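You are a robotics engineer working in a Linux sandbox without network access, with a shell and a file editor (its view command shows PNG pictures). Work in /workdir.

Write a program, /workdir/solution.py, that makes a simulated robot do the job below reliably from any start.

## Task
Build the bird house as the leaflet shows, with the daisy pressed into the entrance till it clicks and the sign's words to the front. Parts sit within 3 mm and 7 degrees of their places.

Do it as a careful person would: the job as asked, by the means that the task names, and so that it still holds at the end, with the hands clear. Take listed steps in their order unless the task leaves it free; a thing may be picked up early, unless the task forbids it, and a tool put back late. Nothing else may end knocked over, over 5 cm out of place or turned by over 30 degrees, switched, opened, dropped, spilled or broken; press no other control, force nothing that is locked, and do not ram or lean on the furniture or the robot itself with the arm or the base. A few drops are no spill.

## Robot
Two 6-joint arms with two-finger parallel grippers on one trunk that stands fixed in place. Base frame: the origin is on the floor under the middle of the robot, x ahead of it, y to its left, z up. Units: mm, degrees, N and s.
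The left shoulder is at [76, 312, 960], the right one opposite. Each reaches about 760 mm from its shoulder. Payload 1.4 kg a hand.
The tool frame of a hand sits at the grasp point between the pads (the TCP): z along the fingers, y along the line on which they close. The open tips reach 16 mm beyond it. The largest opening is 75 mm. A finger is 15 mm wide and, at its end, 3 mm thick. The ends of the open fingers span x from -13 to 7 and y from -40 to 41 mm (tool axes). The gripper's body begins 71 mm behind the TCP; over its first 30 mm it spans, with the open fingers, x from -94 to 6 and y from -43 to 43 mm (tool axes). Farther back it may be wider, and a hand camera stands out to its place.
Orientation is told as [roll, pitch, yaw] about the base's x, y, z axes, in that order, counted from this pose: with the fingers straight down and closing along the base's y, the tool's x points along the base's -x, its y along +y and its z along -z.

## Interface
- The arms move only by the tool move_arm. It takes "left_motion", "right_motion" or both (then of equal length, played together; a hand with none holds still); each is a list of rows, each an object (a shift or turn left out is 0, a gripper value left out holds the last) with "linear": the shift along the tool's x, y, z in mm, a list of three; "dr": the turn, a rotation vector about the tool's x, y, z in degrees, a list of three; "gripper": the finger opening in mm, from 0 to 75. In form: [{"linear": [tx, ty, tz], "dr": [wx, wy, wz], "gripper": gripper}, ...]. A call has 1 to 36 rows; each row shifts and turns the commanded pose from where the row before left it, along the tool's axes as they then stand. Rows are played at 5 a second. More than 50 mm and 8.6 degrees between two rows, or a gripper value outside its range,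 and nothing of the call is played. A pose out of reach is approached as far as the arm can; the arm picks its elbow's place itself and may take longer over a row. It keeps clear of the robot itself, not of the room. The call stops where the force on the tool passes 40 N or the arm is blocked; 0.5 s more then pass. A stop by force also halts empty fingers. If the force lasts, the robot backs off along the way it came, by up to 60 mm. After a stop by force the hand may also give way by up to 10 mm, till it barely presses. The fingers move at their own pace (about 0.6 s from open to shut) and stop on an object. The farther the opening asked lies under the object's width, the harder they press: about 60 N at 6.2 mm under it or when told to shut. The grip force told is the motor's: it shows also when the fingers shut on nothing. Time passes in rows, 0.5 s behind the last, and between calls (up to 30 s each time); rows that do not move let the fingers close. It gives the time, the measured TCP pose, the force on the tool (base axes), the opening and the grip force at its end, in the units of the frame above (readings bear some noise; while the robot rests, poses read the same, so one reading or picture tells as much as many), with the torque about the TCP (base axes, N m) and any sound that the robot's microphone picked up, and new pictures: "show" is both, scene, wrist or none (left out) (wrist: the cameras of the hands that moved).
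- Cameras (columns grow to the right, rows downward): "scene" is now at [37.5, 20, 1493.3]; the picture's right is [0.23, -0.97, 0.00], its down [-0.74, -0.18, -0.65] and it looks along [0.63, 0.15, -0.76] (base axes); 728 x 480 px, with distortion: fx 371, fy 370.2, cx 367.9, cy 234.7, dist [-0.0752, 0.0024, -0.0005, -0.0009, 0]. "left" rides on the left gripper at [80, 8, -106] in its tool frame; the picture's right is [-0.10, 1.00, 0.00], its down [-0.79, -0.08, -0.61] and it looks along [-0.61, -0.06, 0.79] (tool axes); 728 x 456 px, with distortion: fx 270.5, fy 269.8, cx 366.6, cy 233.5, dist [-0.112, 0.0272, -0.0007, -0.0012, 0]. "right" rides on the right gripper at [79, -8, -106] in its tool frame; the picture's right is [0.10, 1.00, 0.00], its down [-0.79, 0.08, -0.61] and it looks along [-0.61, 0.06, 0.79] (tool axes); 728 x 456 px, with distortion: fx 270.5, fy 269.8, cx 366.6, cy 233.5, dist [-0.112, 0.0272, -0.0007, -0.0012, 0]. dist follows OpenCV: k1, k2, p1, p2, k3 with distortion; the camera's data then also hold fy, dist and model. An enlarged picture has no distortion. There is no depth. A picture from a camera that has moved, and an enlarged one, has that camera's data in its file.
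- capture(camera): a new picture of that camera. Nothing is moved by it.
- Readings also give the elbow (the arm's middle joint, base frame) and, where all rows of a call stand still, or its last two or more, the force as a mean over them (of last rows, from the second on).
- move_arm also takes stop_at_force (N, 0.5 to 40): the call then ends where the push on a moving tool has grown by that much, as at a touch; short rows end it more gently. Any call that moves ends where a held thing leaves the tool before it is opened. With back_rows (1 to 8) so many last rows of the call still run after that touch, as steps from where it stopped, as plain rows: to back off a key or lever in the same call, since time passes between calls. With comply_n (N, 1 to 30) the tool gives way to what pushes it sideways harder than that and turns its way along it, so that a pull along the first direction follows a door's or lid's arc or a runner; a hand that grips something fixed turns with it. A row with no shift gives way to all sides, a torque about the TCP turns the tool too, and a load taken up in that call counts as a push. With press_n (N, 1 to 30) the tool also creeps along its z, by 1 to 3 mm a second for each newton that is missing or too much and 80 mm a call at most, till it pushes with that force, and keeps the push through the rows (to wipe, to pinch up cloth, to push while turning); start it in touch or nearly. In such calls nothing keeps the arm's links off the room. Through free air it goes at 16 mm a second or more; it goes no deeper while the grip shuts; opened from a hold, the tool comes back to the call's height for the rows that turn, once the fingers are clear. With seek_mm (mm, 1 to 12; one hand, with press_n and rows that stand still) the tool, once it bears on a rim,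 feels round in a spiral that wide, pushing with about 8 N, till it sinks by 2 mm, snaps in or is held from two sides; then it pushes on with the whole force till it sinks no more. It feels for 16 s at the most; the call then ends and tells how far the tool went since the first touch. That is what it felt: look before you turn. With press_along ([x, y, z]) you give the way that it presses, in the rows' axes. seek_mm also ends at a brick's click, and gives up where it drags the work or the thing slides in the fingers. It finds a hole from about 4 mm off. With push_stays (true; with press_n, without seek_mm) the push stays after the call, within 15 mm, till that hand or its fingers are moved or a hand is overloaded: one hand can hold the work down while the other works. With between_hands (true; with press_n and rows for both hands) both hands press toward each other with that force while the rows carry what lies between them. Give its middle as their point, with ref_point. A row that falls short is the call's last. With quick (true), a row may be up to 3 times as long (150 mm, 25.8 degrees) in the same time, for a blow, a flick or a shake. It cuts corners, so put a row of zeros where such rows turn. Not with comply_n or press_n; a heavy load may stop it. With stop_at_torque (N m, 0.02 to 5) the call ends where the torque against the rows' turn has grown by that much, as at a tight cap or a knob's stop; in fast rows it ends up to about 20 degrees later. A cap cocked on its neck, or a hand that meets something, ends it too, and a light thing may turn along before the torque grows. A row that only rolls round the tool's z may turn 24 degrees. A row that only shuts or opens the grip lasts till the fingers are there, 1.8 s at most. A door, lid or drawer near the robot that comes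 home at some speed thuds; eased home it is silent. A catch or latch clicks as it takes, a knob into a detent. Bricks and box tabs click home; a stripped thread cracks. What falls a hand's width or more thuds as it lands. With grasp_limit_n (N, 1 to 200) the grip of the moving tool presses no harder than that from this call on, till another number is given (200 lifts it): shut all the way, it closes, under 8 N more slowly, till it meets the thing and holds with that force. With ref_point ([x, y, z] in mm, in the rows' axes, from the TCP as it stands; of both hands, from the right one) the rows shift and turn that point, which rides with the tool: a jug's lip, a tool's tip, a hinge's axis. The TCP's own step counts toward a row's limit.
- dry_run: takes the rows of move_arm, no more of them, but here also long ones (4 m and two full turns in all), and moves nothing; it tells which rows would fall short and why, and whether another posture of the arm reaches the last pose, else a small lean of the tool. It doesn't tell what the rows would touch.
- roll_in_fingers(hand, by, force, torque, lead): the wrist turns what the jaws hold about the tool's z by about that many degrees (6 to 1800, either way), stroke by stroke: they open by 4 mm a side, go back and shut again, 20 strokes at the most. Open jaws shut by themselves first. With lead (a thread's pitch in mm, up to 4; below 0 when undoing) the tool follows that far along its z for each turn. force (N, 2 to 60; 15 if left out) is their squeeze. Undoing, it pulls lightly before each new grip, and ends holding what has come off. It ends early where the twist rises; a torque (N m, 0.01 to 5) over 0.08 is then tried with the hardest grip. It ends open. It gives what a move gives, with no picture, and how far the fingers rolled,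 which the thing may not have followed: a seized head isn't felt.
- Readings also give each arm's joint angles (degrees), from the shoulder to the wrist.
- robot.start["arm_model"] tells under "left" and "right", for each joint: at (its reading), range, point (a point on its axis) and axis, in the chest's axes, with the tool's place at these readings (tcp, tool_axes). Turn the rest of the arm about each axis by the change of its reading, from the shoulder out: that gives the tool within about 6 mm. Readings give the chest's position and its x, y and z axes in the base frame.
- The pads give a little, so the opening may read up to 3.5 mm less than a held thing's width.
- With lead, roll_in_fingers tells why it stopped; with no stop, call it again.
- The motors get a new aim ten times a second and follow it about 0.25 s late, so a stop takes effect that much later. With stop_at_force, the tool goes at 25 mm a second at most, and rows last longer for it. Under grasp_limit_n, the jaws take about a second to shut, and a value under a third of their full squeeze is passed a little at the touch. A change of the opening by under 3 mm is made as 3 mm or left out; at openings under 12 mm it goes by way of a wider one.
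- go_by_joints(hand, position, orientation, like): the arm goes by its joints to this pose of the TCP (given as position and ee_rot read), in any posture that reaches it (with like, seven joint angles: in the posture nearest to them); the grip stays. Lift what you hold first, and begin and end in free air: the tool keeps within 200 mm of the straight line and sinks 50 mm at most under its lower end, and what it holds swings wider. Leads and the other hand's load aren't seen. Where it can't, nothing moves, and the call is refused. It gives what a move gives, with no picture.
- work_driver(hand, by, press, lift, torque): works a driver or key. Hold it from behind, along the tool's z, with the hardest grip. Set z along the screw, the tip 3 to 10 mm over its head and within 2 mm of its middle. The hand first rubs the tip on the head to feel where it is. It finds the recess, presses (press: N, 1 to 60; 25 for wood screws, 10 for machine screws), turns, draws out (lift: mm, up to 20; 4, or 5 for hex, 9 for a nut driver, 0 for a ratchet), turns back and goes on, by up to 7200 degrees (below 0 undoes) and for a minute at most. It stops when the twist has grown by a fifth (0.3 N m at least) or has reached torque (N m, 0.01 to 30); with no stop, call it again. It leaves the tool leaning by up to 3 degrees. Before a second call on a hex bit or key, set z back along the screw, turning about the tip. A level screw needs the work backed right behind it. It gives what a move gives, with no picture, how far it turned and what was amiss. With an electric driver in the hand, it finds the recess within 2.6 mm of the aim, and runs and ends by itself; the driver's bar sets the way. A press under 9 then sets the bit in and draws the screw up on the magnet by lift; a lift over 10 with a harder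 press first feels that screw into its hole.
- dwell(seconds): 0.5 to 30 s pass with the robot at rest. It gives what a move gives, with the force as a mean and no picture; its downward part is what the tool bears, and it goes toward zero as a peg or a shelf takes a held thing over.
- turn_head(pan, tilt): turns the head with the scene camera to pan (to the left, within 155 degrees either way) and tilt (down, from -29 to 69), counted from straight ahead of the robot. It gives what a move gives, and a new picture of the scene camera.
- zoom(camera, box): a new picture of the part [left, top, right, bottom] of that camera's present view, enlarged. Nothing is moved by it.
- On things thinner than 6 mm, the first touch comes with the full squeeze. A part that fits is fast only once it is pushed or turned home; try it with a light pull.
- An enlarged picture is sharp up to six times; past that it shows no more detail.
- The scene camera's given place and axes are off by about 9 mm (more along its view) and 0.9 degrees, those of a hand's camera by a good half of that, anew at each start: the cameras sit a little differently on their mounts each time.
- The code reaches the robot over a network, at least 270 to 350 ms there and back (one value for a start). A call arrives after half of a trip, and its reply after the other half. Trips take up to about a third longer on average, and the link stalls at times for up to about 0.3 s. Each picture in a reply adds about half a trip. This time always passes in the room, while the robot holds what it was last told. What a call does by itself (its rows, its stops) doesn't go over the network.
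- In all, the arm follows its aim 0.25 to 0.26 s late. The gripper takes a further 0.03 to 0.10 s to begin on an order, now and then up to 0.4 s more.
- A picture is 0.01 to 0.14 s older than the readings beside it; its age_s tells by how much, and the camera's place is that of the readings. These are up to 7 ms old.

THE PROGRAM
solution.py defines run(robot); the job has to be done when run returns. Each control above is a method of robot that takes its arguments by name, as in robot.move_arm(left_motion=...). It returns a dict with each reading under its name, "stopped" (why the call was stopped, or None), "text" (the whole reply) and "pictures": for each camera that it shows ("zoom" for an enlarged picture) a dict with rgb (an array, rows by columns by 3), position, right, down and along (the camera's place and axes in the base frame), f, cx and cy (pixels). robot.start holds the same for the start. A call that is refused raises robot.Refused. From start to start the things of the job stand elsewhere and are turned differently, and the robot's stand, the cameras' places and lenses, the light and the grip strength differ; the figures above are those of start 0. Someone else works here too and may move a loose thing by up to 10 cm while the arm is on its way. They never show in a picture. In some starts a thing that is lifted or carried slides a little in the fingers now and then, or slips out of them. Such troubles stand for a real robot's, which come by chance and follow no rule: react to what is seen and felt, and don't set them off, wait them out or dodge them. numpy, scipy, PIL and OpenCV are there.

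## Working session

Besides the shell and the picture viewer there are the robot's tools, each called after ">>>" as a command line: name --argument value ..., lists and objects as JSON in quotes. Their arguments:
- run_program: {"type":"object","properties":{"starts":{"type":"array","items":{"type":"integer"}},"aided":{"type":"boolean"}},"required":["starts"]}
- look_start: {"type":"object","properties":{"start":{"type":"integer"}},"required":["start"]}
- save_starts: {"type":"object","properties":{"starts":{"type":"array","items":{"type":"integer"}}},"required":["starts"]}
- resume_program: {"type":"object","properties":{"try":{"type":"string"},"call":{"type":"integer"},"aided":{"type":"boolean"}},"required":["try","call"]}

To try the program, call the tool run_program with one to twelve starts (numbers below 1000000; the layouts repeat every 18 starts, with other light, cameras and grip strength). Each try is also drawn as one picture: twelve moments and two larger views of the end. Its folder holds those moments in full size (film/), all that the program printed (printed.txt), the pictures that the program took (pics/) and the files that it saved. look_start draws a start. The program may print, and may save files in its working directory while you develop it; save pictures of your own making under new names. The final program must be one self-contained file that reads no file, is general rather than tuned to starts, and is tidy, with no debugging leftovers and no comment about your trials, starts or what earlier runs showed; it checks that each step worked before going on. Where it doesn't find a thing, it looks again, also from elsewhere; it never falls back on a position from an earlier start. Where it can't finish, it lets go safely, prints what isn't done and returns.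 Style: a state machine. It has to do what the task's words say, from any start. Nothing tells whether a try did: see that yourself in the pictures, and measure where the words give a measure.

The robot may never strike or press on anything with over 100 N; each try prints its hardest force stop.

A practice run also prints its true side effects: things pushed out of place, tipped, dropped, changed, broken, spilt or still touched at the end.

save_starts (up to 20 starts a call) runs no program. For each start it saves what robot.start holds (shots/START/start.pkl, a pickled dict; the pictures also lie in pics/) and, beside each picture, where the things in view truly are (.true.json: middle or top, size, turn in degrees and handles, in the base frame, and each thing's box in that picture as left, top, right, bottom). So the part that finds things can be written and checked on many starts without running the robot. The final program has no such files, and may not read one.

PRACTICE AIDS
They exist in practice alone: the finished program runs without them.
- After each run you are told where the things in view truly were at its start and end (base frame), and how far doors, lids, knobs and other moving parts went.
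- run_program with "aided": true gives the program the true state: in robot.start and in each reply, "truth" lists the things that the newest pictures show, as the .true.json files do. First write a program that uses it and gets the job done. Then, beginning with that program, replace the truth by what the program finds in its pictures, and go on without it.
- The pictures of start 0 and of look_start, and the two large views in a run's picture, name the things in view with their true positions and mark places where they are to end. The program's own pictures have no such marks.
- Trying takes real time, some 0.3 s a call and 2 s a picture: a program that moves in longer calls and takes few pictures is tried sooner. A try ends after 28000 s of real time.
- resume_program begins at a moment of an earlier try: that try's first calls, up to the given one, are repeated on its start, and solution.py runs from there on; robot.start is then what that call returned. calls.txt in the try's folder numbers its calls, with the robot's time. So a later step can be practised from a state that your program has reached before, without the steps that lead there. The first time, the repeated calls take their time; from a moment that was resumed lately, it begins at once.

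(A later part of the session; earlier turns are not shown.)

```bash
cd /workdir; cat src/h_job.py; cat src/e_plan.py
```

```text
# ---------------------------------------------------------------- the job

PATIENCE = 24  # surveys and setbacks in a row that bring the house no further
GRACE = 6  # so many more serve to put a held part away


class Job:
    """The state machine: each state is a method that gives the next one."""

    def __init__(self, robot):
        self.link = Link(robot)
        self.scene = Scene(self.link)
        self.hands = [Hand(self.link, name, self.scene) for name in ("left", "right")]
        for hand, other in zip(self.hands, self.hands[::-1]):
            hand.other = other
        self.unready = list(self.hands)
        self.part = self.plan = self.steadying = self.righting = self.base = None
        self.fruitless, self.fewest_open, self.leeway, self.roof_lifts = 0, len(STEPS), 1.0, 0

    def run(self, state):
        while state:
            try:
                state = state()
            except Trouble as trouble:
                print(f"Setback: {trouble}.")
                self.fruitless += 1
                state = self.recover if self.fruitless < PATIENCE + GRACE else self.give_up

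    @property
    def holder(self):
        return next((hand for hand in self.hands if hand.part), None)

    def survey(self):
        self.fruitless, self.plan = self.fruitless + 1, None
        if self.fruitless > PATIENCE + (GRACE if self.holder else 0):
            return self.give_up
        for hand in self.hands:
            hand.park()
        self.scene.survey()
        return self.take_bearings if self.unready else self.choose

    def take_bearings(self):
        self.unready[0].take_bearings()
        self.unready.pop(0).park()
        self.scene.origin = np.mean([hand.errors[12:15] for hand in self.hands], 0)
        return self.take_bearings if self.unready else self.survey

    def choose(self):
        """Picks the next step of the leaflet, the part for it and the way to get it there."""
        scene, steps = self.scene, self.scene.open_steps()
        if len(steps) < self.fewest_open:
            self.fruitless, self.fewest_open = 0, len(steps)
        self.righting = None if self.holder or self.fruitless > PATIENCE / 2 else self.plan_righting()
        if self.righting:
            return self.set_right
        if not steps:
            return self.finish
        kind, held = STEPS[steps[0]].kind, self.holder and [self.holder.part]
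        if held and (held[0].kind is not kind or self.holder.setbacks > 2 or self.fruitless > PATIENCE):
            return self.stow
        can_shove = scene.astray() > 1 and not held and len(steps) < len(STEPS)
        if can_shove and steps[0] <= 4 and scene.astray() > self.leeway:
            return self.turn_plate
        goal = scene.slot(steps[0])
        if len(steps) == len(STEPS):
            goal = min(map(scene.slot, (2, 3)), key=lambda place: norm(place.pose[:3, 3] - self.hands[0].shoulder))
        parts = held or sorted((part for part in scene.standing() if part.kind is kind and part.step is None),
                               key=lambda part: norm(part.pose[:3, 3] - scene.bases["plate"][:3, 3]))
        if not parts:
            return self.lift_roof if self.plan_lift() else self.search
        for planner in (self.plan_direct, self.plan_by_socket, self.plan_by_rest):
            for self.part in parts:
                self.plan = planner(self.part, goal)
                if self.plan:
                    return self.steady if held else self.pick
            if can_shove:
                return self.turn_plate
        if held:
            return self.stow
        if self.plan_lift():
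            return self.lift_roof
        raise Trouble(f"the {kind.name} cannot be brought to its place")

    def plan_lift(self):
        """Plans to take up the loose roof if it may hide a part or be in a hand's way. Gives the plan; or None."""
        scene, roof = self.scene, self.scene.parts[ROOF_STEP]
        if (roof.pose is None or scene.open_steps()[0] >= ROOF_STEP or self.roof_lifts > 2
                or ROOF.distance(roof.pose, scene.busy_spots()).min() > 120):
            return None
        here = Place(scene, "right", inv(scene.bases["right"]) @ roof.pose, 0)
        self.part, self.plan = roof, self.plan_direct(roof, here)
        return self.plan

    def lift_roof(self):
        """The survey then shows what was under the roof, so that it can be stowed clear of that."""
        self.roof_lifts += 1
        self.plan.arm.take(self.part, self.plan)
        return self.survey

    def search(self):
        """Looks with the hands' cameras for parts that the head's camera does not show."""
        for hand in self.hands:
            hand.look_around()
            hand.park()
        return self.survey

    def stow(self):
        """Gets rid of a held part that cannot go to its place now."""
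        hand = self.holder
        self.part, room = hand.part, hand.room()
        stops = self.scene.rests(self.part) + (self.scene.holders(self.part.kind) if hand.setbacks < 5 else [])
        self.plan = min((direct_plan([hand], self.part, stop, room) for stop in stops), key=cost_of, default=None)
        if self.plan and hand.setbacks < 7:
            return self.carry
        hand.put_down()
        return self.survey

    def plan_direct(self, part, goal):
        hands = sorted(self.hands, key=lambda hand: norm(hand.shoulder - part.pose[:3, 3]))
        if part.kind is not A_DAISY:
            return direct_plan(hands, part, goal, hands[0].room(part))
        gable = self.scene.built(goal.guides[0])
        for hand in hands:
            helper = hand.other
            found = ways(helper, gable.kind, STEADYING, self.scene.pose_of(gable), Z, helper.room(gable), PICK_PLAY)
            for grasp in sorted(found, key=lambda grasp: grasp.cost + found[grasp].cost)[:3]:
                balls = arm_balls(helper, helper.solve([found[grasp].part @ grasp.hand])[0], hand_balls(12))[0]
                if plan := direct_plan([hand], part, goal, Room(self.scene.obstacles(part), balls)):
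                    self.steadying = gable, grasp, found[grasp]
                    return plan
        return None

    def plan_by_socket(self, part, goal):
        return detour_plan(self.hands, part, goal, self.scene.sockets(part, goal), self.hands[0].room(part))

    def plan_by_rest(self, part, goal):
        stops = self.scene.sockets(part, goal) + self.scene.rests(part)
        return detour_plan(self.hands, part, goal, stops, self.hands[0].room(part))

    def plan_righting(self):
        """A hand, and how it can set right a built-in part that is askew; or None."""
        for part, motion in self.scene.askew(min(1.4 + 0.25 * self.fruitless, TOLERANCE)):
            pose = self.scene.pose_of(part)
            options = [(grasp.cost + way.cost, hand, part, grasp, way, motion) for hand in self.hands for grasp, way
                       in ways(hand, part.kind, RIGHTING[part.kind], pose, Z, hand.room(part), PICK_PLAY).items()]
            if options:
                return min(options, key=lambda option: option[0])[1:]
        return None

    def set_right(self):
        hand, *how = self.righting
        hand.set_right(*how)
        return self.survey

    @property
    def two_handed(self):
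        return self.part.kind is A_DAISY and self.plan.goal.step is not None

    def turn_plate(self):
        scene = self.scene
        if scene.astray() < 4:
            self.leeway += 0.4
        strokes = [(stroke, hand, handle) for handle in map(scene.built, range(8)) if handle
                   for hand in self.hands if (stroke := hand.stroke(handle, scene.way_home()))]
        if not strokes:
            raise Trouble("the plate cannot be turned")
        stroke, hand, handle = min(strokes, key=lambda option: option[0][0])
        hand.shove(handle, *stroke[1:])
        return self.survey

    def pick(self):
        self.plan.arm.take(self.part, self.plan)
        return self.steady

    def steady(self):
        """The other hand takes hold of the gable into which the daisy is pressed."""
        if self.two_handed:
            self.plan.arm.other.grasp(*self.steadying)
        return self.carry

    def carry(self):
        self.base = self.plan.arm.carry(self.plan)
        return self.insert

    def insert(self):
        hand = self.plan.arm
        if not self.plan.goal.sink:
            hand.lay_down(self.plan, self.base)
        elif self.two_handed:
            hand.press_home(hand.enter(self.plan, self.base))
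            return self.release_both
        else:
            hand.push_home(hand.enter(self.plan, self.base), self.plan.goal.sink)
        return self.release

    def release(self):
        self.plan.arm.let_go(self.plan.grasp, self.plan.place)
        return self.check

    def release_both(self):
        """The click has told that the daisy is fast in the gable."""
        hand, goal = self.plan.arm, self.plan.goal
        hand.part, self.part.held, self.part.step, self.part.seat = None, False, goal.step, goal.slot
        hand.let_go(self.plan.grasp, self.plan.place)
        hand.other.let_go(*self.steadying[1:], PICK_PLAY)
        return self.survey

    def check(self):
        """Looks, from a second place if need be, whether the part sits as it should."""
        hand, part, goal = self.plan.arm, self.part, self.plan.goal
        seat = hand.sight_seat(part, self.plan)
        if seat is None or not seated(part.kind, goal.slot, seat):
            hand.step_back()
            seat = hand.sight_seat(part, self.plan)
        if seat is None:
            raise Trouble(f"the {part.kind.name} is not to be seen in its place")
        self.scene.settle(part, goal, seat)
        if part.step != goal.step:
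            raise Trouble(f"the {part.kind.name} does not sit right")
        return self.survey

    def recover(self):
        if self.holder:
            self.holder.setbacks += 1
            self.holder.taken_by.cost += 1.0
        elif self.plan:
            self.plan.grasp.cost += 1.5
        for hand in sorted(self.hands, key=lambda hand: not hand.part):
            hand.back_off()
        return self.survey

    def finish(self):
        undone = [STEPS[step].kind.name for step in self.scene.open_steps()]
        undone += [f"setting the {part.kind.name} straight" for part, _ in self.scene.askew(TOLERANCE)]
        print(f"Not done: {', '.join(undone)}." if undone else "The bird house is built.")

    def give_up(self):
        for hand in self.hands:
            for action in (hand.back_off, hand.park, *[hand.put_down, hand.park] * bool(hand.part)):
                try:
                    action()
                except Trouble as trouble:
                    print(f"While letting go: {trouble}.")
        return self.finish


def run(robot):
    job = Job(robot)
    job.run(job.survey)


# ---------------------------------------------------------------- planning clear moves

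def finger_balls():
    """Small balls (x, y, z, radius) over both faces of the finger that closes from +y."""
    rows = []
    for z in (16, 12, 7, 1, -6, -14, -23, -33, -45, -57):
        back = np.interp(z, (-55, -33, 16), (-88, -52, -6))
        thick = np.interp(z, (-60, -46, -12, 16), (24, 22, 7.7, 2.5))
        margin = np.interp(z, (-50, 16), (3, 1))
        for x in np.linspace(back, 6, 3 + int((6 - back) / 14)):
            rows += [(x, 0, z, 1), (x, thick, z, margin)]
    return np.array(rows)


FINGER_BALLS = finger_balls()
TABLE = hull(block(2000, 2400, 700, TABLE_TOP, 800)), np.eye(4)
STAND = hull(block(*2 * STAND_CORNER[:2], 600, STAND_CORNER[2]))
# The leaflet on its stand, the nail lamp and the plants, from the middle between the two boards.
CUSHION = np.sign(oval(2, 2, corners=16)) * np.abs(oval(2, 2, corners=16)) ** 0.5
SCENERY = hull(Prism([(190, TABLE_TOP), (420, TABLE_TOP), (300, 1040)], -220, 230, UPRIGHT),
               Prism(CUSHION * (93, 106) + (146, -578), TABLE_TOP, 795),
               Prism(CUSHION * (83, 90) + (148, -578), 795, 843),
               block(400, 900, TABLE_TOP, 1050, 540, -700))


def hand_balls(opening):
    finger = FINGER_BALLS + (0, opening / 2, 0, 0)
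    return np.concatenate([finger, finger * (1, -1, 1, 1), BODY_BALLS])


def arm_balls(arm, joints, balls):
    """The hand's balls and those of the forearm, for rows of joint readings."""
    return with_forearm(balls, *arm.forward(np.reshape(joints, (-1, 6)))[:2])


class Room:
    """What stands in the way: shapes at their poses, and the balls of the other arm."""

    FAR = 36.0

    def __init__(self, things, balls=None):
        self.solids, self.balls = [(solid, inv(pose)) for shape, pose in things for solid in shape.solids], balls

    def gap(self, balls):
        """For each row of balls the least distance to anything."""
        flat = balls.reshape(-1, 4)
        gap = np.full(len(flat), self.FAR)
        reach = flat[:, 3:] + self.FAR
        for solid, back in self.solids:
            p = apply(solid.back @ back, flat[:, :3])
            near = (p + reach > (*solid.outline.min(0), solid.low)) & (p - reach < (*solid.outline.max(0), solid.high))
            near = np.flatnonzero(near.all(1))
            if len(near):
                gap[near] = np.minimum(gap[near], solid.depth(apply(back, flat[near, :3])) - flat[near, 3])
        if self.balls is not None:
            for ball in self.balls:
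                gap = np.minimum(gap, norm(flat[:, :3] - ball[:3]) - flat[:, 3] - ball[3])
        return gap.reshape(balls.shape[:-1]).min(-1)


def route(arm, goal, room, balls, margin):
    """True poses that lead the hand clear to the goal, by way of raised postures where needed; or None."""
    (end,), (slack,) = arm.solve([goal])
    ends = np.array([arm.joints, end])
    end_gaps, end_places = room.gap(arm_balls(arm, ends, balls)), arm.forward(ends)[0][:, :3, 3]
    if slack < margin / 6 or end_gaps[1] < -4:
        return None
    legs, least_slack = {}, min(arm.chain.room(ends).min(), 2) - 1

    def leg(a, b):
        if (a, b) not in legs:
            steps = int(np.abs(np.subtract(a, b) * (3, 3, 2, 1.5, 1.5, 1)).max() / 7) + 2
            joints = np.linspace(a, b, steps)
            away = norm(arm.forward(joints)[0][:, None, :3, 3] - end_places)
            needed = np.minimum(margin, (end_gaps - 1.5 + 0.15 * away).min(1))
            free = arm.chain.room(joints).min() > least_slack
            legs[a, b] = joints[1:] if free and (room.gap(arm_balls(arm, joints, balls)) >= needed).all() else None
        return legs[a, b]

    def climbs(joints):
        """Chains of postures that lead up from one, straight at first or not, each with its cost."""
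        (lifted,), (room_left,) = arm.solve(shift(0, 0, 50) @ arm.forward(joints[None])[0])
        for cost, chain in [(0, [joints]), (12, [joints, lifted])][:1 + (room_left > 2)]:
            yield cost, list(map(tuple, chain))
            for lift, fold in itertools.product((4, 9, 15, 24, 35), (0, 18)):
                yield cost + lift + fold, list(map(tuple, chain + [arm.chain.raised(chain[-1], lift, fold)]))

    for _, stations in sorted((a + b, up + down[::-1]) for (a, up), (b, down) in itertools.product(*map(climbs, ends))):
        pairs = list(zip(stations, stations[1:]))
        if all(leg(*pair) is not None for pair in sorted(pairs, key=lambda pair: norm(np.subtract(*pair)))):
            return [pose for pair in pairs for pose in arm.forward(leg(*pair))[0]][:-1] + [goal]
    return None


Way = collections.namedtuple("Way", "cost part back")
Plan = collections.namedtuple("Plan", "cost arm grasp pick place goal")
PICK_PLAY, PLACE_PLAY, RISE, HOVER = 14, 8, 35, 18


def opening_for(grasp, play):
    return min(75, grasp.width + play)


def backs(hand, length=45.0):
    """The shifts by which an open hand may leave a part: along its fingers, more upward, or straight up."""
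    return [unit(up * Z - hand[:3, 2]) * length for up in (0, 1.5, 50)]


def shows_mouth(arm, kind, grasp):
    """Whether the hand's camera sees the mouth of a part that is held so, and what is beyond it."""
    return arm.sees(grasp.hand, kind.mouth).all() and arm.sees(grasp.hand, kind.mouth - 20 * Z).any()


@functools.cache
def usable_grasps(arm, kind, rough=False):
    """The grasps at which the open hand is clear of the part itself; but for the rough ones, those to put it in by."""
    own = Room([(kind.solid, np.eye(4))])
    chosen = kind.grasps + kind.rough if rough else [g for g in kind.grasps if shows_mouth(arm, kind, g)]
    return [g for g in chosen if own.gap(placed(hand_balls(opening_for(g, PICK_PLAY)), g.hand))[0] > 0]


def screened(arm, kind, grasp, part, room):
    """Whether things hide the mouth of a part at this pose from the camera of the hand that holds it."""
    eye = (part @ grasp.hand @ arm.mount)[:3, 3]
    lines = [np.linspace((*point, 4), (*eye, 4), 24)[2:] for point in apply(part, kind.mouth)]
    return (room.gap(np.array(lines)) < 0).all()


def ways(arm, kind, chosen, pose, out, room, play, twins=None, sink=0):
    """For each chosen grasp that works with the part at this pose, its best Way.

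    The shift out frees the part. With sink, the part is to be put in that deep there.
    """
    options = [(grasp, pose @ twin) for grasp in chosen for twin in twins or kind.twins
               if (pose @ twin @ grasp.hand)[2, 2] < 0.4]
    if not options:
        return {}
    hands = np.array([shift(0, 0, 2 * grasp.low) @ part @ shift(0, 0, grasp.shortfall(sink)) @ grasp.hand
                      for grasp, part in options])
    joints, slack = arm.solve(hands)
    clear = (slack > 3) & (room.gap(arm_balls(arm, joints, BODY_BALLS)) > 0.5)
    options, hands = list(itertools.compress(options, clear)), hands[clear]
    if not options:
        return {}
    stations = np.array([[hand] + [shift(out * share) @ part @ grasp.hand for share in (0.5, 1)]
                         + [shift(back * share) @ hand for back in backs(hand) for share in (0.3, 0.6, 1)]
                         for (grasp, part), hand in zip(options, hands)])
    joints, slack = arm.solve(stations.reshape(-1, 4, 4))
    found = {}
    for (grasp, part), hand, joints, slack in zip(options, hands, joints.reshape(-1, 12, 6), slack.reshape(-1, 12)):
        if slack[:3].min() < 3:
            continue
        balls = arm_balls(arm, joints, hand_balls(opening_for(grasp, play)))
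        gap = room.gap(balls)
        gap[3:][Room([(kind.solid, part)]).gap(balls[3:]) <= 0] = 0
        blind = 3 if sink and screened(arm, kind, grasp, part @ shift(0, 0, sink + 4), room) else 0
        for n, back in enumerate(backs(hand)):
            used = [0, 1, 2, 3 + 3 * n, 4 + 3 * n, 5 + 3 * n]
            if slack[used].min() > 3 and gap[used].min() > 0.5:
                cost = blind + 8 / slack[used].min() + 4 / (1 + gap[used].min()) + 0.3 * abs(n - (grasp.width > 66))
                if grasp not in found or cost < found[grasp].cost:
                    found[grasp] = Way(cost, part, back)
    return found


def pick_ways(arm, part, chosen, room):
    """The ways in which the arm can take a part; of a part that it holds, the one in which it has it."""
    if part.held:
        return {arm.present_grasp(): Way(0, None, None)} if arm.part is part else {}
    return ways(arm, part.kind, chosen, part.pose, part.out, room, PICK_PLAY)


def place_ways(arm, kind, chosen, goal, room, play=PLACE_PLAY):
    chosen = [grasp for grasp in chosen if not goal.sink or shows_mouth(arm, kind, grasp)]
    return ways(arm, kind, chosen, goal.pose, goal.out, room, play, sink=goal.sink)


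def best_plan(arm, picks, places, goal):
    return min((Plan(grasp.cost + picks[grasp].cost + places[grasp].cost + goal.cost, arm, grasp, picks[grasp],
                     places[grasp], goal) for grasp in picks if grasp in places), key=cost_of, default=None)


def cost_of(option):
    return np.inf if option is None else option.cost


def direct_plan(arms, part, goal, room):
    """The best way to take a part to its goal with one grasp; or None."""
    best = None
    for arm in arms:
        usable = usable_grasps(arm, part.kind)
        for first in range(0, 1 if part.held else len(usable), 16):
            if cost_of(best) < usable[first].cost + goal.cost + 1:
                break
            picks = pick_ways(arm, part, usable[first:first + 16], room)
            best = min(best, best_plan(arm, picks, place_ways(arm, part.kind, picks, goal, room), goal), key=cost_of)
    return best


def detour_plan(arms, part, goal, stops, room):
    """The first leg of a way to the goal on which the part is put down and taken anew, once or twice; or None."""
    def at(place, play):
        return {arm: place_ways(arm, part.kind, usable_grasps(arm, part.kind), place, room, play) for arm in arms}

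    def leg(picks, places, end):
        return min((best_plan(arm, picks[arm], places[arm], end) for arm in arms), key=cost_of)

    picks = {arm: pick_ways(arm, part, usable_grasps(arm, part.kind, True), room) for arm in arms}
    at_goal = at(goal, PLACE_PLAY)
    if not any(picks.values()) or not any(at_goal.values()):
        return None
    at_stops = [at(stop, PICK_PLAY) for stop in stops]
    firsts = [leg(picks, {arm: place_ways(arm, part.kind, picks[arm], stop, room) for arm in arms}, stop)
              for stop in stops]
    onward = [cost_of(leg(found, at_goal, goal)) for found in at_stops]
    totals = np.add(list(map(cost_of, firsts)), onward)
    if not np.isfinite(totals).any():
        totals = np.array([first.cost + min([cost_of(leg(found, other, stop)) + cost for stop, other, cost
                                             in zip(stops, at_stops, onward) if cost < np.inf], default=np.inf)
                           if first else np.inf for first, found in zip(firsts, at_stops)])
    return firsts[totals.argmin()]._replace(cost=totals.min()) if np.isfinite(totals).any() else None
```

```bash
cd /workdir; cat src/f_scene.py
```

```text
# ---------------------------------------------------------------- what stands where

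MAP_STEP, MAP_LEVEL = 3.0, 753.0
MAP_CORNER = np.array([130.0, -720.0])
MAP = np.stack(np.meshgrid(np.arange(MAP_CORNER[0], 860, MAP_STEP), np.arange(MAP_CORNER[1], 720, MAP_STEP),
                           [MAP_LEVEL]), -1)[:, :, 0]
BASES = {"plate": PLATE, **BOARDS}
SURE = 0.47  # the share of its edges that has to show for a thing to count as seen
TOLERANCE = 2.7


def nearest_twin(kind, pose, wanted):
    return min((pose @ twin for twin in kind.twins), key=lambda twin: norm(rotvec(inv(twin) @ wanted)))


def seated(kind, slot, seat):
    """Whether a part is in its slot. What sways is set right afterwards, so it may be farther off."""
    middle = shift(kind.shape.middle)
    miss = offset(nearest_twin(kind, slot, seat) @ middle, seat @ middle)
    return norm(miss[:3] / ((4.5, 12, 4) if kind in CROWN else TOLERANCE)) < 1 and norm(miss[3:]) < 6.3


class Chart:
    """A view laid flat on the table, in which things are looked for by their colour and size."""

    def __init__(self, view):
        self.eye = view.pose[:3, 3]
        points = apply(inv(view.pose), MAP)
        pixels = view.pixels(points)
        self.shown = view.inside(pixels) & (points[..., 2] > 0.5 * norm(points))
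        self.tones = np.log(view.sample(view.soft(0.8), pixels)) @ TONES
        tones = self.tones[self.shown]
        self.table = np.median(tones[tones[:, 0] >= np.median(tones[:, 0])], 0)

    def likeness(self, colour):
        away = norm(self.tones[..., 1:] - self.table[1:] - colour) / (0.04 + 0.4 * norm(colour))
        return np.float32(np.exp(-away ** 2) * self.shown)

    def changes(self, other):
        return np.float32(np.clip(norm(cv2.GaussianBlur(self.tones - other.tones, (0, 0), 0.8)) / 0.05 - 1, 0, 1))

    def outlines(self, shape, pose):
        """The chart's polygons that a shape covers."""
        found = []
        for solid in shape.solids:
            rays = apply(pose, solid.edges()[:, 0]) - self.eye
            flat = self.eye[:2] + rays[:, :2] * ((MAP_LEVEL - self.eye[2]) / np.minimum(rays[:, 2:], -20))
            found.append(cv2.convexHull(np.float32((flat - MAP_CORNER) / MAP_STEP))[:, 0])
        return found

    def mask(self, things, size=MAP.shape[:2], corner=0):
        mask = np.zeros(size, np.float32)
        for shape, pose in things:
            for outline in self.outlines(shape, pose):
                cv2.fillConvexPoly(mask, np.int32((outline - corner) * 16), 1.0, shift=4)
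        return mask

    def likely(self, likeness, shape, poses, places=4):
        """Shifts each pose to where its shape covers most of the likeness. Gives the best ones, place by place."""
        found = []
        for pose in poses:
            points = np.concatenate(self.outlines(shape, pose))
            corner = np.floor(points.min(0)) - 5
            stamp = self.mask([(shape, pose)], np.int32(points.max(0) - corner + 6)[::-1], corner)
            rim = cv2.dilate(stamp, np.ones((7, 7))) - stamp
            scores = cv2.filter2D(likeness, -1, stamp / stamp.sum() - 0.7 * rim / rim.sum(), anchor=(0, 0),
                                  borderType=cv2.BORDER_CONSTANT)
            scale = MAP_STEP * (self.eye[2] - apply(pose, shape.middle)[2]) / (self.eye[2] - MAP_LEVEL)
            for _ in range(places):
                _, score, _, cell = cv2.minMaxLoc(scores)
                cv2.circle(scores, cell, 15, -1.0, -1)
                found.append((score, shift(*(cell - corner) * scale, 0) @ pose))
        groups = []
        for score, pose in sorted(found, key=lambda pair: -pair[0]):
            near = [g for g in groups if norm(apply(g[0], shape.middle) - apply(pose, shape.middle)) < 40]
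            if near:
                near[0].append(pose)
            elif score > 0.08 and len(groups) < places:
                groups.append([pose])
        return groups


class Part:
    """A part of the kit. Once built in, it has a step of the leaflet and a seat on the plate.

    A loose one has a pose, if that is known, and the shift out that frees it; last is where it was last seen.
    """

    def __init__(self, kind):
        self.kind, self.pose, self.step, self.seat = kind, None, None, None
        self.out, self.held, self.last = Z * RISE, False, None

    def lose(self, last):
        self.pose, self.step, self.out, self.held, self.last = None, None, Z * RISE, False, last


class Place:
    """Where a part can be put: a slot on a base, with the step of the leaflet that this does, if any."""

    def __init__(self, scene, base, slot, sink, step=None, guides=(), cost=0.0):
        self.base, self.slot, self.sink, self.step, self.guides, self.cost = base, slot, sink, step, guides, cost
        self.pose = scene.bases[base] @ slot
        self.out = self.pose[:3, 2] * (sink + HOVER) if sink else Z * RISE


class Scene:
    """The plate, the boards and the parts, as the head's camera shows them."""

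    def __init__(self, link):
        self.link, self.bases, self.parts = link, {}, [Part(step.kind) for step in STEPS]
        self.mounting, self.pans, self.view, self.chart = np.eye(4), [0, 18, -18], None, None
        self.origin = np.zeros(3)  # where the robot stands, in the frame of the head's camera

    @property
    def middle(self):
        return (self.bases["left"][:3, 3] + self.bases["right"][:3, 3]) / 2

    @property
    def scenery(self):
        return SCENERY, shift(*self.middle[:2], 0)

    @property
    def stand(self):
        return STAND, shift(self.origin)

    def built(self, step):
        return next((part for part in self.parts if part.step == step), None)

    def pose_of(self, part, plate=None):
        return part.pose if part.step is None else (self.bases["plate"] if plate is None else plate) @ part.seat

    def standing(self, *but):
        return [part for part in self.parts if part not in but and not part.held and self.pose_of(part) is not None]

    def cover(self, *but, plate=None):
        """What may hide things from a camera."""
        return ([(part.kind.shape, self.pose_of(part, plate)) for part in self.standing(*but)]
                + [(BASES[name], plate if name == "plate" and plate is not None else pose)
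                   for name, pose in self.bases.items() if name not in but])

    def obstacles(self, *but):
        return ([TABLE, self.stand, self.scenery]
                + [(BASES[name], pose) for name, pose in self.bases.items() if name not in but]
                + [(part.kind.solid, self.pose_of(part)) for part in self.standing(*but)])

    def house(self, *but):
        """The built-in parts as one shape on the plate."""
        return Shape([solid.moved(part.seat) for part in self.standing(*but) if part.step is not None
                      for solid in part.kind.shape.solids])

    def nearest_base(self, point):
        return min(self.bases, key=lambda name: BASES[name].distance(self.bases[name], [point])[0])

    def ground(self, point):
        """The height of the plate, board or table under a point."""
        return max([TABLE_TOP] + [pose[2, 3] for name, pose in self.bases.items()
                                  if BASES[name].solids[0].holds(apply(inv(pose), [point])[:, :2])[0]])

    def grounded(self, kind, pose, eye):
        """The pose, shifted along the line of sight till the part rests on what is under it."""
        points = apply(pose, kind.shape.points)
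        lowest = points[:, 2].min()
        foot = points[points[:, 2] < lowest + 1].mean(0)
        return shift((eye - foot) * (self.ground(foot) - lowest) / (eye - foot)[2]) @ pose

    def close_view(self, shape, pose, margin=10):
        view = self.link.enlarge("scene", self.view, apply(inv(self.view.pose) @ pose, shape.points), margin)
        view.pose = self.view.pose
        return view

    def survey(self):
        """Brings all places up to date; the arms have to be out of the way."""
        first, before = not self.bases, self.chart
        self.view = View(self.link.call("turn_head", pan=self.pans[0], tilt=52)["pictures"]["scene"])
        self.view.pose = self.view.pose @ self.mounting
        if first:
            self.gauge()
        self.find_bases(Chart(self.view), 6.0 if first else 0.3)
        if first:
            self.level()
        self.chart = Chart(self.view)
        changes = None if before is None else self.chart.changes(before)
        for part in self.standing():
            if part.step is None and changes is not None:
                mask = self.chart.mask([(part.kind.solid, part.pose)])
                if (changes * mask).sum() > 0.1 * mask.sum():
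                    self.confirm(part)
        self.find_in_holders()
        for part in self.missing():
            self.find_in_slot(part) or self.hunt(part, self.chart, changes, self.close_view)
        self.inspect(changes)

    def missing(self):
        return [part for part in self.parts if self.pose_of(part) is None and not part.held]

    def inspect(self, changes):
        """Makes sure that the built-in parts are in their seats; one that shows elsewhere is loose again."""
        built = [part for part in self.standing() if part.step is not None and part.kind is not A_DAISY]
        view = built and self.close_view(self.house(), self.bases["plate"], 12)
        for part in built:
            pose, step, seen = self.pose_of(part), part.step, self.measure(part, view)
            if seen.support < 0.4 and seen.shown > 20:
                part.lose(pose)
                if not (self.find_in_slot(part) or self.hunt(part, self.chart, changes, self.close_view)):
                    part.step = step

    def measure(self, part, view):
        """Sights a built-in part. If it has swayed or leans, that is its seat from now on."""
        kind, pose, cover = part.kind, self.pose_of(part), self.cover(part)
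        slot = nearest_twin(kind, self.slot(part.step).pose, pose)
        seen = other = locate([view], kind.shape, pose, np.array(kind.wobble) * 2, None, cover, pose)
        if kind in CROWN:
            other = locate([view], kind.shape, slot, (4, 4, 0.3, 1, 1.5, 3), ((6, 0.5), (12, 0.5), *[None] * 4),
                           cover, slot)
        elif kind is A_POST and seen.support < 0.8 and seen.shown > 20:
            other = locate([view], kind.shape, slot, (1, 1, 1, 4, 4, 4), (None, None, None, (6, 0.5), (6, 0.5), None),
                           cover, slot)
        if other.support > max(0.55, seen.support + (-0.1 if kind in CROWN else 0.12)):
            part.seat = inv(self.bases["plate"]) @ other.pose
            return other
        return seen

    def askew(self, strictness):
        """The built-in parts that have to be set right, each with the motion that does it."""
        plate, found = self.bases.get("plate"), []
        crown = [part for part in self.standing() if part.step is not None and part.kind in CROWN]
        sways = [STEPS[part.step].slot[:2, 3] - part.seat[:2, 3] for part in crown]
        if self.built(ROOF_STEP) and norm(sways).max() > strictness:
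            found.append((self.built(ROOF_STEP), plate @ shift(*np.mean(sways, 0), 0) @ inv(plate)))
        for post in filter(None, map(self.built, range(len(POST_HOLES)))):
            slot = nearest_twin(A_POST, STEPS[post.step].slot, post.seat)
            if not seated(A_POST, slot, post.seat):
                found.append((post, plate @ slot @ inv(plate @ post.seat)))
        return found

    def find_bases(self, chart, height_spread):
        spread, bases = (8, 8, height_spread, height_spread / 6, height_spread / 6, 5), dict(self.bases)
        for name, shape in BASES.items():
            cover = [(part.kind.shape, self.pose_of(part)) for part in self.standing()] + [self.stand]
            for guesses in self.base_guesses(chart, name, bases):
                view = self.close_view(shape, guesses[0], 20) if name == "plate" else self.view
                best = locate([view], shape, guesses, spread, across(view, guesses, 12, 1.5, 6, 1.5), cover)
                if best.support < 0.7:
                    beside = [shift(11 * way) @ best.pose for way in (X, -X, Y, -Y)]
                    best = better(best, locate([view], shape, beside, spread, across(view, beside, 6, 1.5, 3, 1.5),
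                                               cover), 0.03)
                if best.support > SURE:
                    bases[name] = standing(*best.pose[:2, 3], guesses[0][2, 3], yaw_of(best.pose))
                    break
            else:
                self.pans.append(self.pans.pop(0))
                raise Trouble(f"the {name if name == 'plate' else name + ' board'} is not to be seen")
        self.bases = bases

    @staticmethod
    def base_guesses(chart, name, bases):
        if name in bases:
            yield [bases[name]]
        if name == "plate":
            poses = [standing(450, 0, PLATE_TOP, yaw) for yaw in range(0, 180, 6)]
            for group in chart.likely(chart.likeness(LAWN), PLATE, poses, 2):
                yield [group[0], group[0] @ turn(Z * 180)]
        else:
            side = 1 if name == "left" else -1
            likeness = chart.likeness(BROWN) * np.float32(side * (MAP[..., 1] - bases["plate"][1, 3]) > 0)
            poses = [standing(450, 300 * side, BOARD_TOP, yaw) for yaw in range(-120, -59, 3)]
            for group in chart.likely(likeness, BOARD, poses, 2):
                yield group[:1]

    def remount(self, motion):
        """Takes in that the camera is so far from where it is told to be."""
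        pose = motion @ self.view.pose
        self.mounting, self.view.pose = self.mounting @ inv(self.view.pose) @ pose, pose

    def gauge(self):
        """Corrects the camera's height by the size at which it shows the plate."""
        for poses in self.base_guesses(Chart(self.view), "plate", {}):
            view, sight = self.close_view(PLATE, poses[0], 20), (self.view.pose - poses[0])[:3, 3]
            guesses = [shift(sight * share) @ pose for pose in poses for share in np.linspace(-0.06, 0.06, 7)]
            seen = locate([view], PLATE, guesses, (8, 8, 8, 1.3, 1.3, 5), across(view, poses, 12, 1.5, 6, 1.5),
                          [self.stand])
            if seen.support > SURE:
                self.remount(shift(0, 0, PLATE_TOP - seen.pose[2, 3]))
                return

    def level(self):
        """Corrects the camera's height and lean, so that the plate and the boards lie on the table."""
        names = list(self.bases)
        views = [self.close_view(BASES[name], self.bases[name]) for name in names]

        def tilted(v):
            return about(self.middle, nudge(np.r_[0, 0, v[:3], 0]))

        def moved(v, k):
            return self.bases[names[k]] @ standing(v[3 + 3 * k], v[4 + 3 * k], 0, v[5 + 3 * k])

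        items = [(view, BASES[name], lambda v, k=k: tilted(v) @ moved(v, k), [self.stand])
                 for k, name in enumerate(names) for view in (self.view, views[k])]
        fit = Fit(items[::2], [10, 1, 1] + [10, 10, 2] * 3).refine((10, 7, 5, 3))
        fit.items = Fit(items, fit.spread).items
        fit.refine((5, 3, 2, 2))
        self.remount(inv(tilted(fit.value)))
        self.bases = {name: moved(fit.value, k) for k, name in enumerate(names)}

    def sight(self, part, view, guesses, lean=0.5, doubt=1.0):
        return locate([view], part.kind.shape, guesses, (5 * doubt, 5 * doubt, lean + 0.5, lean, lean, 8),
                      across(view, guesses, 7 * doubt, 1, 9, 3), self.cover(part))

    def confirm(self, part):
        seen = self.sight(part, self.close_view(part.kind.shape, part.pose), part.pose)
        if seen.support > SURE:
            part.pose = seen.pose
        else:
            part.lose(part.pose)

    def home(self):
        """Where the plate is best built on: between the boards, facing the robot, within easy reach of both arms."""
        x, y = np.clip(self.origin[:2] + (430, 30), self.middle[:2] - (85, 28), self.middle[:2] + (85, 28))
        return standing(x, y, PLATE_TOP, -90)

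    def astray(self):
        """How far the plate is from home, in multiples of what does not matter."""
        return np.abs(offset(self.home(), self.bases["plate"]) / (12, 12, 9, 9, 9, 6)).max()

    def way_home(self):
        """The plate's poses on its way home; it makes wide turns midway between the boards."""
        plate, home, (x, y, _) = self.bases["plate"], self.home(), self.middle
        swing, path = wrap(yaw_of(home) - yaw_of(plate)), [plate]

        def slide(place):
            way = (place - path[-1][:3, 3]) * (1, 1, 0)
            path.extend([shift(way * share) @ path[-1] for share in np.linspace(0, 1, 1 + round(norm(way) / 12))[1:]])

        if abs(swing) > 30:
            slide(np.array([np.clip(home[0, 3], x - 50, x + 40), y, 0]))
        path += [path[-1] @ turn(Z * swing * share) for share in np.linspace(0, 1, 1 + round(abs(swing) / 5))[1:]]
        slide(home[:3, 3])
        return path

    def open_steps(self):
        return [step for step in range(len(STEPS)) if self.built(step) is None]

    def slot(self, step):
        kind, slot, guides = STEPS[step]
        return Place(self, "plate", slot, kind.sink, step, guides)

    def holders(self, kind, *but):
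        """The places in those of a kind's holders that hold no part."""
        places = [Place(self, side, shift(place), size[2] if kind.sink > 50 else kind.sink)
                  for side in BOARDS for other, place, size in HOLDERS[side] if other is kind]
        return [place for place in places if self.vacant(place, *but)]

    def vacant(self, place, *but):
        return all(norm((place.pose - self.pose_of(part))[:3, 3]) > 10 for part in self.standing(*but))

    def sockets(self, part, goal):
        """Where a part can be stood up on its way to its goal: holders, and the open slots of its kind."""
        kind = part.kind
        slots = [self.slot(step) for step in self.open_steps() if STEPS[step].kind is kind]
        slots = [slot for slot in slots if kind is A_BIRD or not slot.guides and slot.step != goal.step]
        return [Place(self, place.base, place.slot @ turn(Z * yaw), place.sink, None, place.guides, 2)
                for place in self.holders(kind, part) + slots if self.vacant(place, part)
                for yaw in range(0, 360 // len(kind.twins), 45 if kind is A_BIRD else 180)]

    def busy_spots(self):
        """Where the next step needs room: at its slot, and where the parts for it are or were last seen."""
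        step = self.open_steps()[0]
        poses = [part.last if part.pose is None else part.pose for part in self.parts
                 if part.kind is STEPS[step].kind and part.step is None]
        return np.array([pose[:3, 3] for pose in [self.slot(step).pose, *poses] if pose is not None])

    def rests(self, part):
        """Where a part can be laid down: near the plate if it is needed next, and else out of the way."""
        kind, places = part.kind, []
        needed = kind is STEPS[self.open_steps()[0]].kind
        spots, liking = (self.bases["plate"][None, :3, 3], -0.03) if needed else (self.busy_spots(), 0.3)
        for name, rest, yaw in itertools.product(BASES if needed else BOARDS, kind.rests, range(0, 360, 45)):
            if kind in (A_POST, A_BIRD) and rest[2, 2] > 0.9:
                continue
            base, (top, *holders) = self.bases[name], BASES[name].solids
            room = Room(self.obstacles(part, name) + [(holder, base) for holder in map(hull, holders)])
            slots = np.array([standing(x, y, 0, yaw) @ rest for x, y in grid((110, 27.5), (110, 27.5))])
            inside = (np.abs(placed(kind.balls, slots)[..., :2]) < top.outline.max(0) - 5).all((1, 2))
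            outlines = placed(kind.balls, base @ slots) * (1, 1, 0, 0)
            low, high = (room.gap(outlines + (0, 0, base[2, 3] + z, radius)) for z, radius in ((10, 0), (70, 20)))
            away = norm((base @ slots)[:, None, :2, 3] - spots[:, :2]).min(1)
            merit = np.where(inside & (low > 8), low + high / 2 + liking * away, -np.inf)
            if np.isfinite(merit.max()):
                places.append(Place(self, name, slots[merit.argmax()], 0, cost=4 if needed else 12 - merit.max() / 12))
        return places

    def find_in_holders(self):
        guessed = []
        for part in self.missing():
            for place in self.holders(part.kind)[:1]:
                part.pose = place.pose
                guessed.append(part)
        for part in guessed:
            guesses = [part.pose @ turn(Z * yaw) for yaw in ((0, 90, 180, 270) if part.kind is A_BIRD else (0,))]
            best = self.sight(part, self.close_view(part.kind.shape, part.pose), guesses)
            part.pose = best.pose if best.support > SURE else None

    def find_in_slot(self, part):
        """Looks for a part in the open slot at which it was last seen. Tells whether it is there, seated or not."""
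        kind = part.kind
        for place in map(self.slot, self.open_steps() if part.last is not None else ()):
            if STEPS[place.step].kind is kind and norm((place.pose - part.last)[:3, 3]) < 25:
                guesses = [place.pose @ nudge((0, 0, height, x, y, 0)) for height in {0, min(kind.sink, 11), kind.sink}
                           for x, y in grid((12, 12), (12, 12))]
                view = self.close_view(kind.shape, place.pose, 14)
                seen = locate([view], kind.shape, place.pose, np.array(kind.wobble) * 2, None, self.cover(part))
                if seen.support < 0.6:
                    seen = self.sight(part, view, guesses, 6)
                if seen.support > SURE:
                    self.settle(part, place, inv(self.bases["plate"]) @ seen.pose)
                    return True
        return False

    def settle(self, part, place, seat):
        """Notes where a part stands on a base. It is built in if it sits right, but the daisy only by its click."""
        part.pose, part.out = self.bases[place.base] @ seat, place.out
        if place.step is not None and part.kind is not A_DAISY and seated(part.kind, place.slot, seat):
            part.step, part.seat = place.step, seat

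    def hunt(self, part, chart, changes, close_view):
        """Looks for a part everywhere, in all the ways in which it can lie. Tells whether it is found."""
        kind = part.kind
        side = "left" if any(holder[0] is kind for holder in HOLDERS["left"]) else "right"
        near = self.bases[side][:2, 3] if part.last is None else part.last[:2, 3]
        poses = [standing(*near, MAP_LEVEL, yaw) @ rest for rest in kind.rests
                 for yaw in range(0, 360 // len(kind.twins) if abs(rest[2, 2]) > 0.9 else 360, 15)]
        free = 1 - chart.mask([(p.kind.solid, self.pose_of(p)) for p in self.standing()] + [self.scenery])
        free *= np.abs(MAP[..., 1] - self.middle[1]) < 580
        likeness, best = chart.likeness(kind.colour) * free, Sighting(None, SURE, 0)
        enough = 0.55 if part.last is None else 0.8
        for likeness in ([] if changes is None else [(likeness + 0.3 * free) * changes]) + [likeness]:
            for group in chart.likely(likeness, kind.patch, poses):
                if best.support < enough:
                    guesses = [self.grounded(kind, pose, chart.eye) for pose in group[:48]]
                    view = close_view(kind.shape, guesses[0], 14)
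                    best = better(best, self.sight_loose(part, view, guesses, enough), 0)
        part.pose = best.pose
        return best.pose is not None

    def sight_loose(self, part, view, guesses, enough):
        """Fits a part that rests flat or, if that does not fit well enough, propped up on something."""
        kind, eye = part.kind, view.pose[:3, 3]
        flat = self.grounded(kind, self.sight(part, view, guesses, 0.3).pose, eye)
        seen = better(self.sight(part, view, flat, 0.3), self.sight(part, view, guesses, 4))
        if 0.25 < seen.support < enough:
            seen = better(seen, self.sight(part, view, guesses, 2, 2.5))
            for pose, yaw in ((flat, 0), (seen.pose, 0), (seen.pose, 180)):
                leans = [about(apply(pose, kind.patch.middle), turn(lean) @ turn(Z * yaw)) @ pose
                         for lean in grid((20, 10), (20, 10), None)]
                guesses = [self.grounded(kind, lean, eye) for lean in leans]
                seen = better(seen, self.sight(part, view, guesses, 4, 1.8), 0.03)
        return seen
```

```bash
cd /workdir; sed -n 1,270p src/g_hand.py
```

```text
# ---------------------------------------------------------------- what a hand can do

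# Where the attempts to enter a place aim, in shares of the slack.
ASIDES = np.array([(0, 0)] * 6 + [(0, 1), (0, -1), (1, 0), (-1, 0), (0, 0)] * 3)
# The ways of the aim onto a rim, round on it and into the place.
TOUCHING, SINKING = np.outer((1.5, 0.2, -1.2, -2.6), Z), np.outer((-4, -5.5), Z)
RUBBING = np.array([apply(turn(Z * 45 * k), (r, 0, -2.8)) for k, r in enumerate([*np.linspace(1.5, 3.5, 16), 2, 0])])
LONGEST_LEAD = 108  # of the aim over the hand; with more the arm counts as blocked
# Where a hand takes its bearings from: its swing, tilt and height.
PLATE_LOOKS = [(0, 12, 185), (-35, 8, 160), (35, 18, 150), (0, 35, 170), (-15, 15, 200), (20, 25, 190)]
BOARD_LOOKS = [(-70, 10, 190), (70, 10, 190), (-45, 15, 200), (45, 15, 200)]


class Hand(Arm):
    """An arm at work.

    While it holds a part, hold is that part's pose in the tool's frame. While it works close to things, refuge is a
    pose in free air that it can go straight back to, and idle is the lag that it has when it touches nothing.
    """

    def __init__(self, link, name, scene):
        super().__init__(link, name)
        self.scene, self.other = scene, None
        self.part = self.hold = self.first_hold = self.taken_by = self.held_gap = self.refuge = None
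        self.idle, self.setbacks = np.eye(4), 0
        self.parking = self.chain.solve(tool_pose((195, 525 * self.side, 1020), 55 * self.side, 5))[0]

    @property
    def parked(self):
        return self.forward(self.parking)[0][0]

    def present_grasp(self):
        return Grasp(inv(self.hold), self.taken_by.width)

    def balls(self, opening=None):
        balls = hand_balls(max(self.gap, opening or 0))
        return np.concatenate([balls, placed(self.part.kind.balls, self.hold)[0]]) if self.part else balls

    def room(self, *but):
        other = self.other
        near = norm(other.pose[:3, 3] - other.parked[:3, 3]) > 60
        return Room(self.scene.obstacles(*but), arm_balls(other, other.joints, other.balls())[0] if near else None)

    def way_to(self, *goals, opening=None, margin=14.0):
        """Poses through free air to the first of the goals that the hand can reach; or None."""
        room, balls = self.room(), self.balls(opening)
        return next(filter(None, (route(self, goal, room, balls, margin) for goal in goals)), None)

    def travel(self, *goals, opening=None):
        poses = self.way_to(*goals, opening=opening) or self.way_to(*goals, opening=opening, margin=7.0)
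        if poses is None:
            raise Trouble(f"the {self.name} arm finds no clear way")
        self.fly(*poses, opening=opening)

    def fly(self, *poses, **options):
        self.refuge = None
        done = self.go(*poses, **options)
        if norm(self.lag[:3, 3]) > 7 or norm(rotvec(self.lag)) > 2:
            self.aim = self.read
        self.idle = self.lag
        self.check_grip()
        if not done:
            raise Trouble(f"the {self.name} arm was stopped on its way")

    def park(self):
        if norm(self.pose[:3, 3] - self.parked[:3, 3]) > 40:
            if self.scene.bases:
                self.travel(self.parked)
            else:
                self.fly(self.parked)

    def ease(self):
        """Takes all push off the hand."""
        self.play([between(self.aim, self.read @ self.idle, share) for share in (0.25, 0.5, 0.75, 1)])

    def back_off(self):
        """Gets out into free air, with the part that the hand still holds."""
        if self.refuge is not None:
            self.ease()
            if not self.part and self.held_gap and self.gap < self.held_gap + 3:
                self.grip(min(75, self.gap + 10))
            self.fly(self.refuge, speed=8, lag=self.idle)
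        if self.scene.bases and self.way_to(self.parked, margin=7.0) is None:
            self.fly(*self.forward(self.chain.raised(self.joints, 6, 2)[None])[0], speed=10, stop_at_force=15)

    def view(self, points=None, margin=12):
        """A picture of the hand's camera, placed in the base frame and enlarged to hold the points."""
        pose = self.pose
        view = self.picture(None if points is None else apply(inv(pose), points), margin)
        view.pose = pose @ self.mount
        return view

    def views(self, points):
        """A whole and an enlarged picture; they are taken anew while the arm has not come to rest."""
        for _ in range(4):
            views = [self.view(), self.view(points)]
            if norm(views[0].told - views[1].told) < 0.45:
                break
            self.link.call("dwell", seconds=1)
        return views

    def in_view(self, *but, plate=None):
        """What may hide things from the hand's camera."""
        held = [(hand.part.kind.shape, hand.pose @ hand.hold) for hand in (self, self.other)
                if hand.part and hand.part not in but]
        return self.cover(self.pose) + self.other.cover(self.other.pose) + held + self.scene.cover(*but, plate=plate)

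    def take_bearings(self):
        """Learns the arm's errors from looks at the plate and at the board on its side."""
        good = 0
        for name, looks, enough in (("plate", PLATE_LOOKS, 3), (self.name, BOARD_LOOKS, 5)):
            for look in looks:
                if good < enough:
                    good += self.take_bearing(name, *look, not good)
            if not good:
                raise Trouble(f"the {self.name} hand's camera does not find the plate")

    def take_bearing(self, name, swing, tilt, height, first):
        base = self.scene.bases[name]
        away = base[:3, 3] - self.shoulder
        yaw = np.degrees(np.arctan2(away[1], away[0])) + swing * self.side
        reach = apply(standing(*away, yaw), (-60 - 2 * tilt, 0, 0)) * (1, 1, 0)
        place = self.shoulder * (1, 1, 0) + unit(reach) * min(norm(reach), 420 + 2 * tilt)
        poses = self.way_to(*[tool_pose(place + Z * (PLATE_TOP + height + up), yaw, tilt) for up in (0, 40, -20)],
                            margin=35 if first else 22)
        if poses is None:
            return False
        self.fly(*poses)
        if first and not self.calibrate():
            return False
        doubt = 1.0 if first else 0.5
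        view = self.view(apply(base, BASES[name].points), 45 * doubt)
        seen = locate_widely(view, BASES[name], base, doubt, self.in_view(name))
        if seen.support > 0.6:
            self.learn(base @ inv(seen.pose) @ self.pose, 1 if name == "plate" else 2)
        return seen.support > 0.6

    # ------------------------------------------------------------ seeing things from close by

    def sight_base(self, views, name, pose, cover=()):
        """The pose of a board or the plate, from its own edges or else from what is built on it.

        Gives the supposed pose if next to nothing of it is in view, and None if the views tell against it.
        """
        def fit(shape, *own):
            hiding = [*cover, *self.in_view(*own, plate=pose if name == "plate" else None)]
            near = better(*[locate(views, shape, pose, spread, search, hiding) for search in (short, span)], 0.03)
            if near.support > 0.65 or near.shown < 12:
                return near
            guesses = [shift(-2 * Z) @ pose, shift(2 * Z) @ pose, locate_widely(views[0], shape, pose, 0.7, hiding)[0]]
            return better(near, locate(views, shape, guesses, spread, span, hiding), 0.06)

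        spread = (5, 5, 3, 0.7, 0.7, 2)
        short, span = across(views[0], pose, 3, 0.5, 1, 0.5), across(views[0], pose, 12, 1, 4, 1)
        seen = fit(BASES[name], name)
        built = [part for part in self.scene.standing() if part.step is not None]
        if name == "plate" and built and (seen.support < 0.7 or seen.shown < 25):
            house = fit(self.scene.house(), *built)
            seen = house if house.shown > 12 and (house.support > 0.5 or seen.shown < 12) else seen
        return pose if seen.shown < 12 else seen.pose if seen.support > 0.5 else None

    def take_note(self, name, base):
        """Learns from a base that has been sighted about where it is known to be. Gives its pose thereafter."""
        known, before = self.scene.bases[name], self.pose
        miss = np.abs(offset(known, base)) / ((10, 10, 10, 3, 3, 3) if name == "plate" else (30, 30, 15, 3, 3, 3))
        if base is not known and miss.max() < 1:
            self.learn(known @ inv(base) @ before, 1.5 if name == "plate" else 3)
            base = self.pose @ inv(before) @ base
        return base

    def find(self, part, pose):
        """The pose of a standing or lying part, or None; what it rests on or beside helps to tell its height."""
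        shape, scene = part.kind.shape, self.scene
        name = scene.nearest_base(apply(pose, shape.middle))
        base = self.sight_base([self.view()], name, scene.bases[name])
        anchored = base is not None and base is not scene.bases[name]
        if anchored:
            base = self.take_note(name, base)
            pose = base @ inv(scene.bases[name]) @ pose
        view = self.view(apply(pose, shape.points), 30)
        cover = self.in_view(part, plate=base if name == "plate" else None)
        seen = better(*[locate([view], shape, pose, (reach / 3, reach / 3, 1.2 if anchored else 3, 1, 1, 3),
                               across(view, pose, reach, 0.7, 6, 2), cover)
                        for reach in ((2, 12) if anchored else (10, 20))])
        if seen.support < 0.65:
            guesses = [shift(0, 0, side * (BOARD_TOP - TABLE_TOP)) @ pose for side in (-1, 1)]
            seen = better(seen, locate([view], shape, guesses, (4, 4, 3, 2, 2, 3), across(view, pose, 16, 0.7, 6, 2),
                                       cover))
        return seen.pose if seen.support > SURE else None

    def sight_held(self, views):
        """Finds where the part sits in the fingers: near where it was taken, unless it has clearly slid down."""
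        kind, hand, cover = self.part.kind, self.pose, self.in_view(self.part)
        before, lean, depth = self.first_hold, 4 if kind.rolls else 0.8, 0.7 if self.taken_by.width < 8 else 2.5
        sight = apply(before, kind.mouth).mean(0) - self.mount[:3, 3]
        axes = hand @ turn(Y * np.degrees(np.arctan2(sight[0], sight[2])))
        seen = better(*[locate(order, kind.shape, hand @ before, (1 + reach / 3, 0.7, depth, lean, lean, lean),
                               ((reach, 0.3), (1, 0.25), None, None, None, None), cover, axes)
                        for order, reach in ((views, 1.5), (views[::-1], 6))], 0.04)
        if seen.support < 0.75:
            down = -unit(hand[2, :3] * (1, 0, 1))
            guesses = [hand @ shift(0, 0, 8) @ turn(Y * tilt) @ shift(down * slide - 8 * Z) @ before @ turn(Z * roll)
                       for slide in range(0, 36, 7) for tilt in (-24, -12, 0, 12, 24)
                       for roll in ((-16, -8, 0, 8, 16) if kind is A_DAISY else (0,))]
            slid = locate(views, kind.shape, guesses, (4, 0.7, 2 * depth, lean, 4, lean),
                          ((5, 0.5), None, None, None, (6, 1.5), None), cover, axes)
            if better(seen, slid) is slid and slid.support * slid.shown > seen.support * seen.shown:
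                seen, self.first_hold = slid, inv(hand) @ slid.pose
        if seen.support < SURE:
            raise Trouble(f"the {kind.name} is not to be seen in the fingers")
        self.hold = inv(hand) @ seen.pose
        change = offset(inv(before), inv(self.first_hold))
        if norm(change[:3]) > 7 or norm(change[3:]) > (18 if kind.rolls else 7):
            raise Trouble(f"the {kind.name} has slid in the fingers")

    def sight_place(self, plan, base):
        """Looks at the held part and at its place. Gives the base's pose and the part's goal, as seen from here."""
        kind, scene, place = self.part.kind, self.scene, plan.goal
        mouths = np.r_[apply(self.pose @ self.hold, kind.mouth),
                       apply(base @ place.slot @ shift(0, 0, place.sink), kind.mouth)]
        views = self.views((mouths[:, None] + 22 * np.r_[np.eye(3), -np.eye(3)]).reshape(-1, 3))
        self.sight_held(views)
        base = self.sight_base(views, place.base, base)
        if base is None:
            raise Trouble("the plate or board is not where it was")
        strays = []
        for guide in map(scene.built, place.guides):
            pose = base @ guide.seat
            seen = locate(views, guide.kind.shape, pose, guide.kind.wobble, None, self.in_view(guide, plate=base), pose)
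            if seen.support > 0.5:
                guide.seat = inv(base) @ seen.pose
            slot = STEPS[guide.step].slot
            strays.append(nearest_twin(guide.kind, guide.seat, slot) @ inv(slot))
        goal = place.slot
        if len(strays) == 1:
            goal = strays[0] @ goal
        elif strays:
            ends = apply(goal @ shift(0, 0, place.sink), kind.mouth)
            a, b = (apply(stray, end) for stray, end in zip(strays, ends))
            swing = np.degrees(np.cross(unit(ends[1] - ends[0]), unit(b - a))[2])
            goal = shift((a + b) / 2 - ends.mean(0)) @ about(ends.mean(0), turn(Z * swing)) @ goal
        return base, nearest_twin(kind, base @ goal, plan.place.part)

    def sight_seat(self, part, plan):
        """Looks how a part that has been let go sits. Gives its pose on its base; or None."""
        place, kind = plan.goal, part.kind
        known = self.scene.bases[place.base]
        views = self.views(apply(plan.place.part, kind.shape.points))
        base = self.sight_base(views, place.base, known, [(kind.shape, plan.place.part)])
        base = known if base is None else base
        pose = base @ inv(known) @ plan.place.part
        seen = locate(views, kind.shape, pose, np.array(kind.wobble) * 2,
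                      ((2, 0.5), (2, 0.5), (12, 1), None, None, (9, 3) if kind.rolls else None),
                      self.in_view(part, plate=base if place.base == "plate" else None), pose)
        return inv(base) @ seen.pose if seen.support > SURE else None

    def step_back(self):
        """Moves to where the hand's camera has another view of what is before it."""
        self.travel(*[shift(back) @ self.pose for back in backs(self.pose, 35)[::-1]])

    def look_around(self):
        """Looks for the missing parts from above."""
        for reach, heading in ((300, 0), (420, -30), (460, -55), (440, 0)):
            heading *= self.side
            place = apply(standing(*self.shoulder[:2], 0, heading), (reach, 0, 1030))
            if self.scene.missing() and (poses := self.way_to(tool_pose(place, heading, 15))):
                self.fly(*poses)
                chart = Chart(self.view())
```

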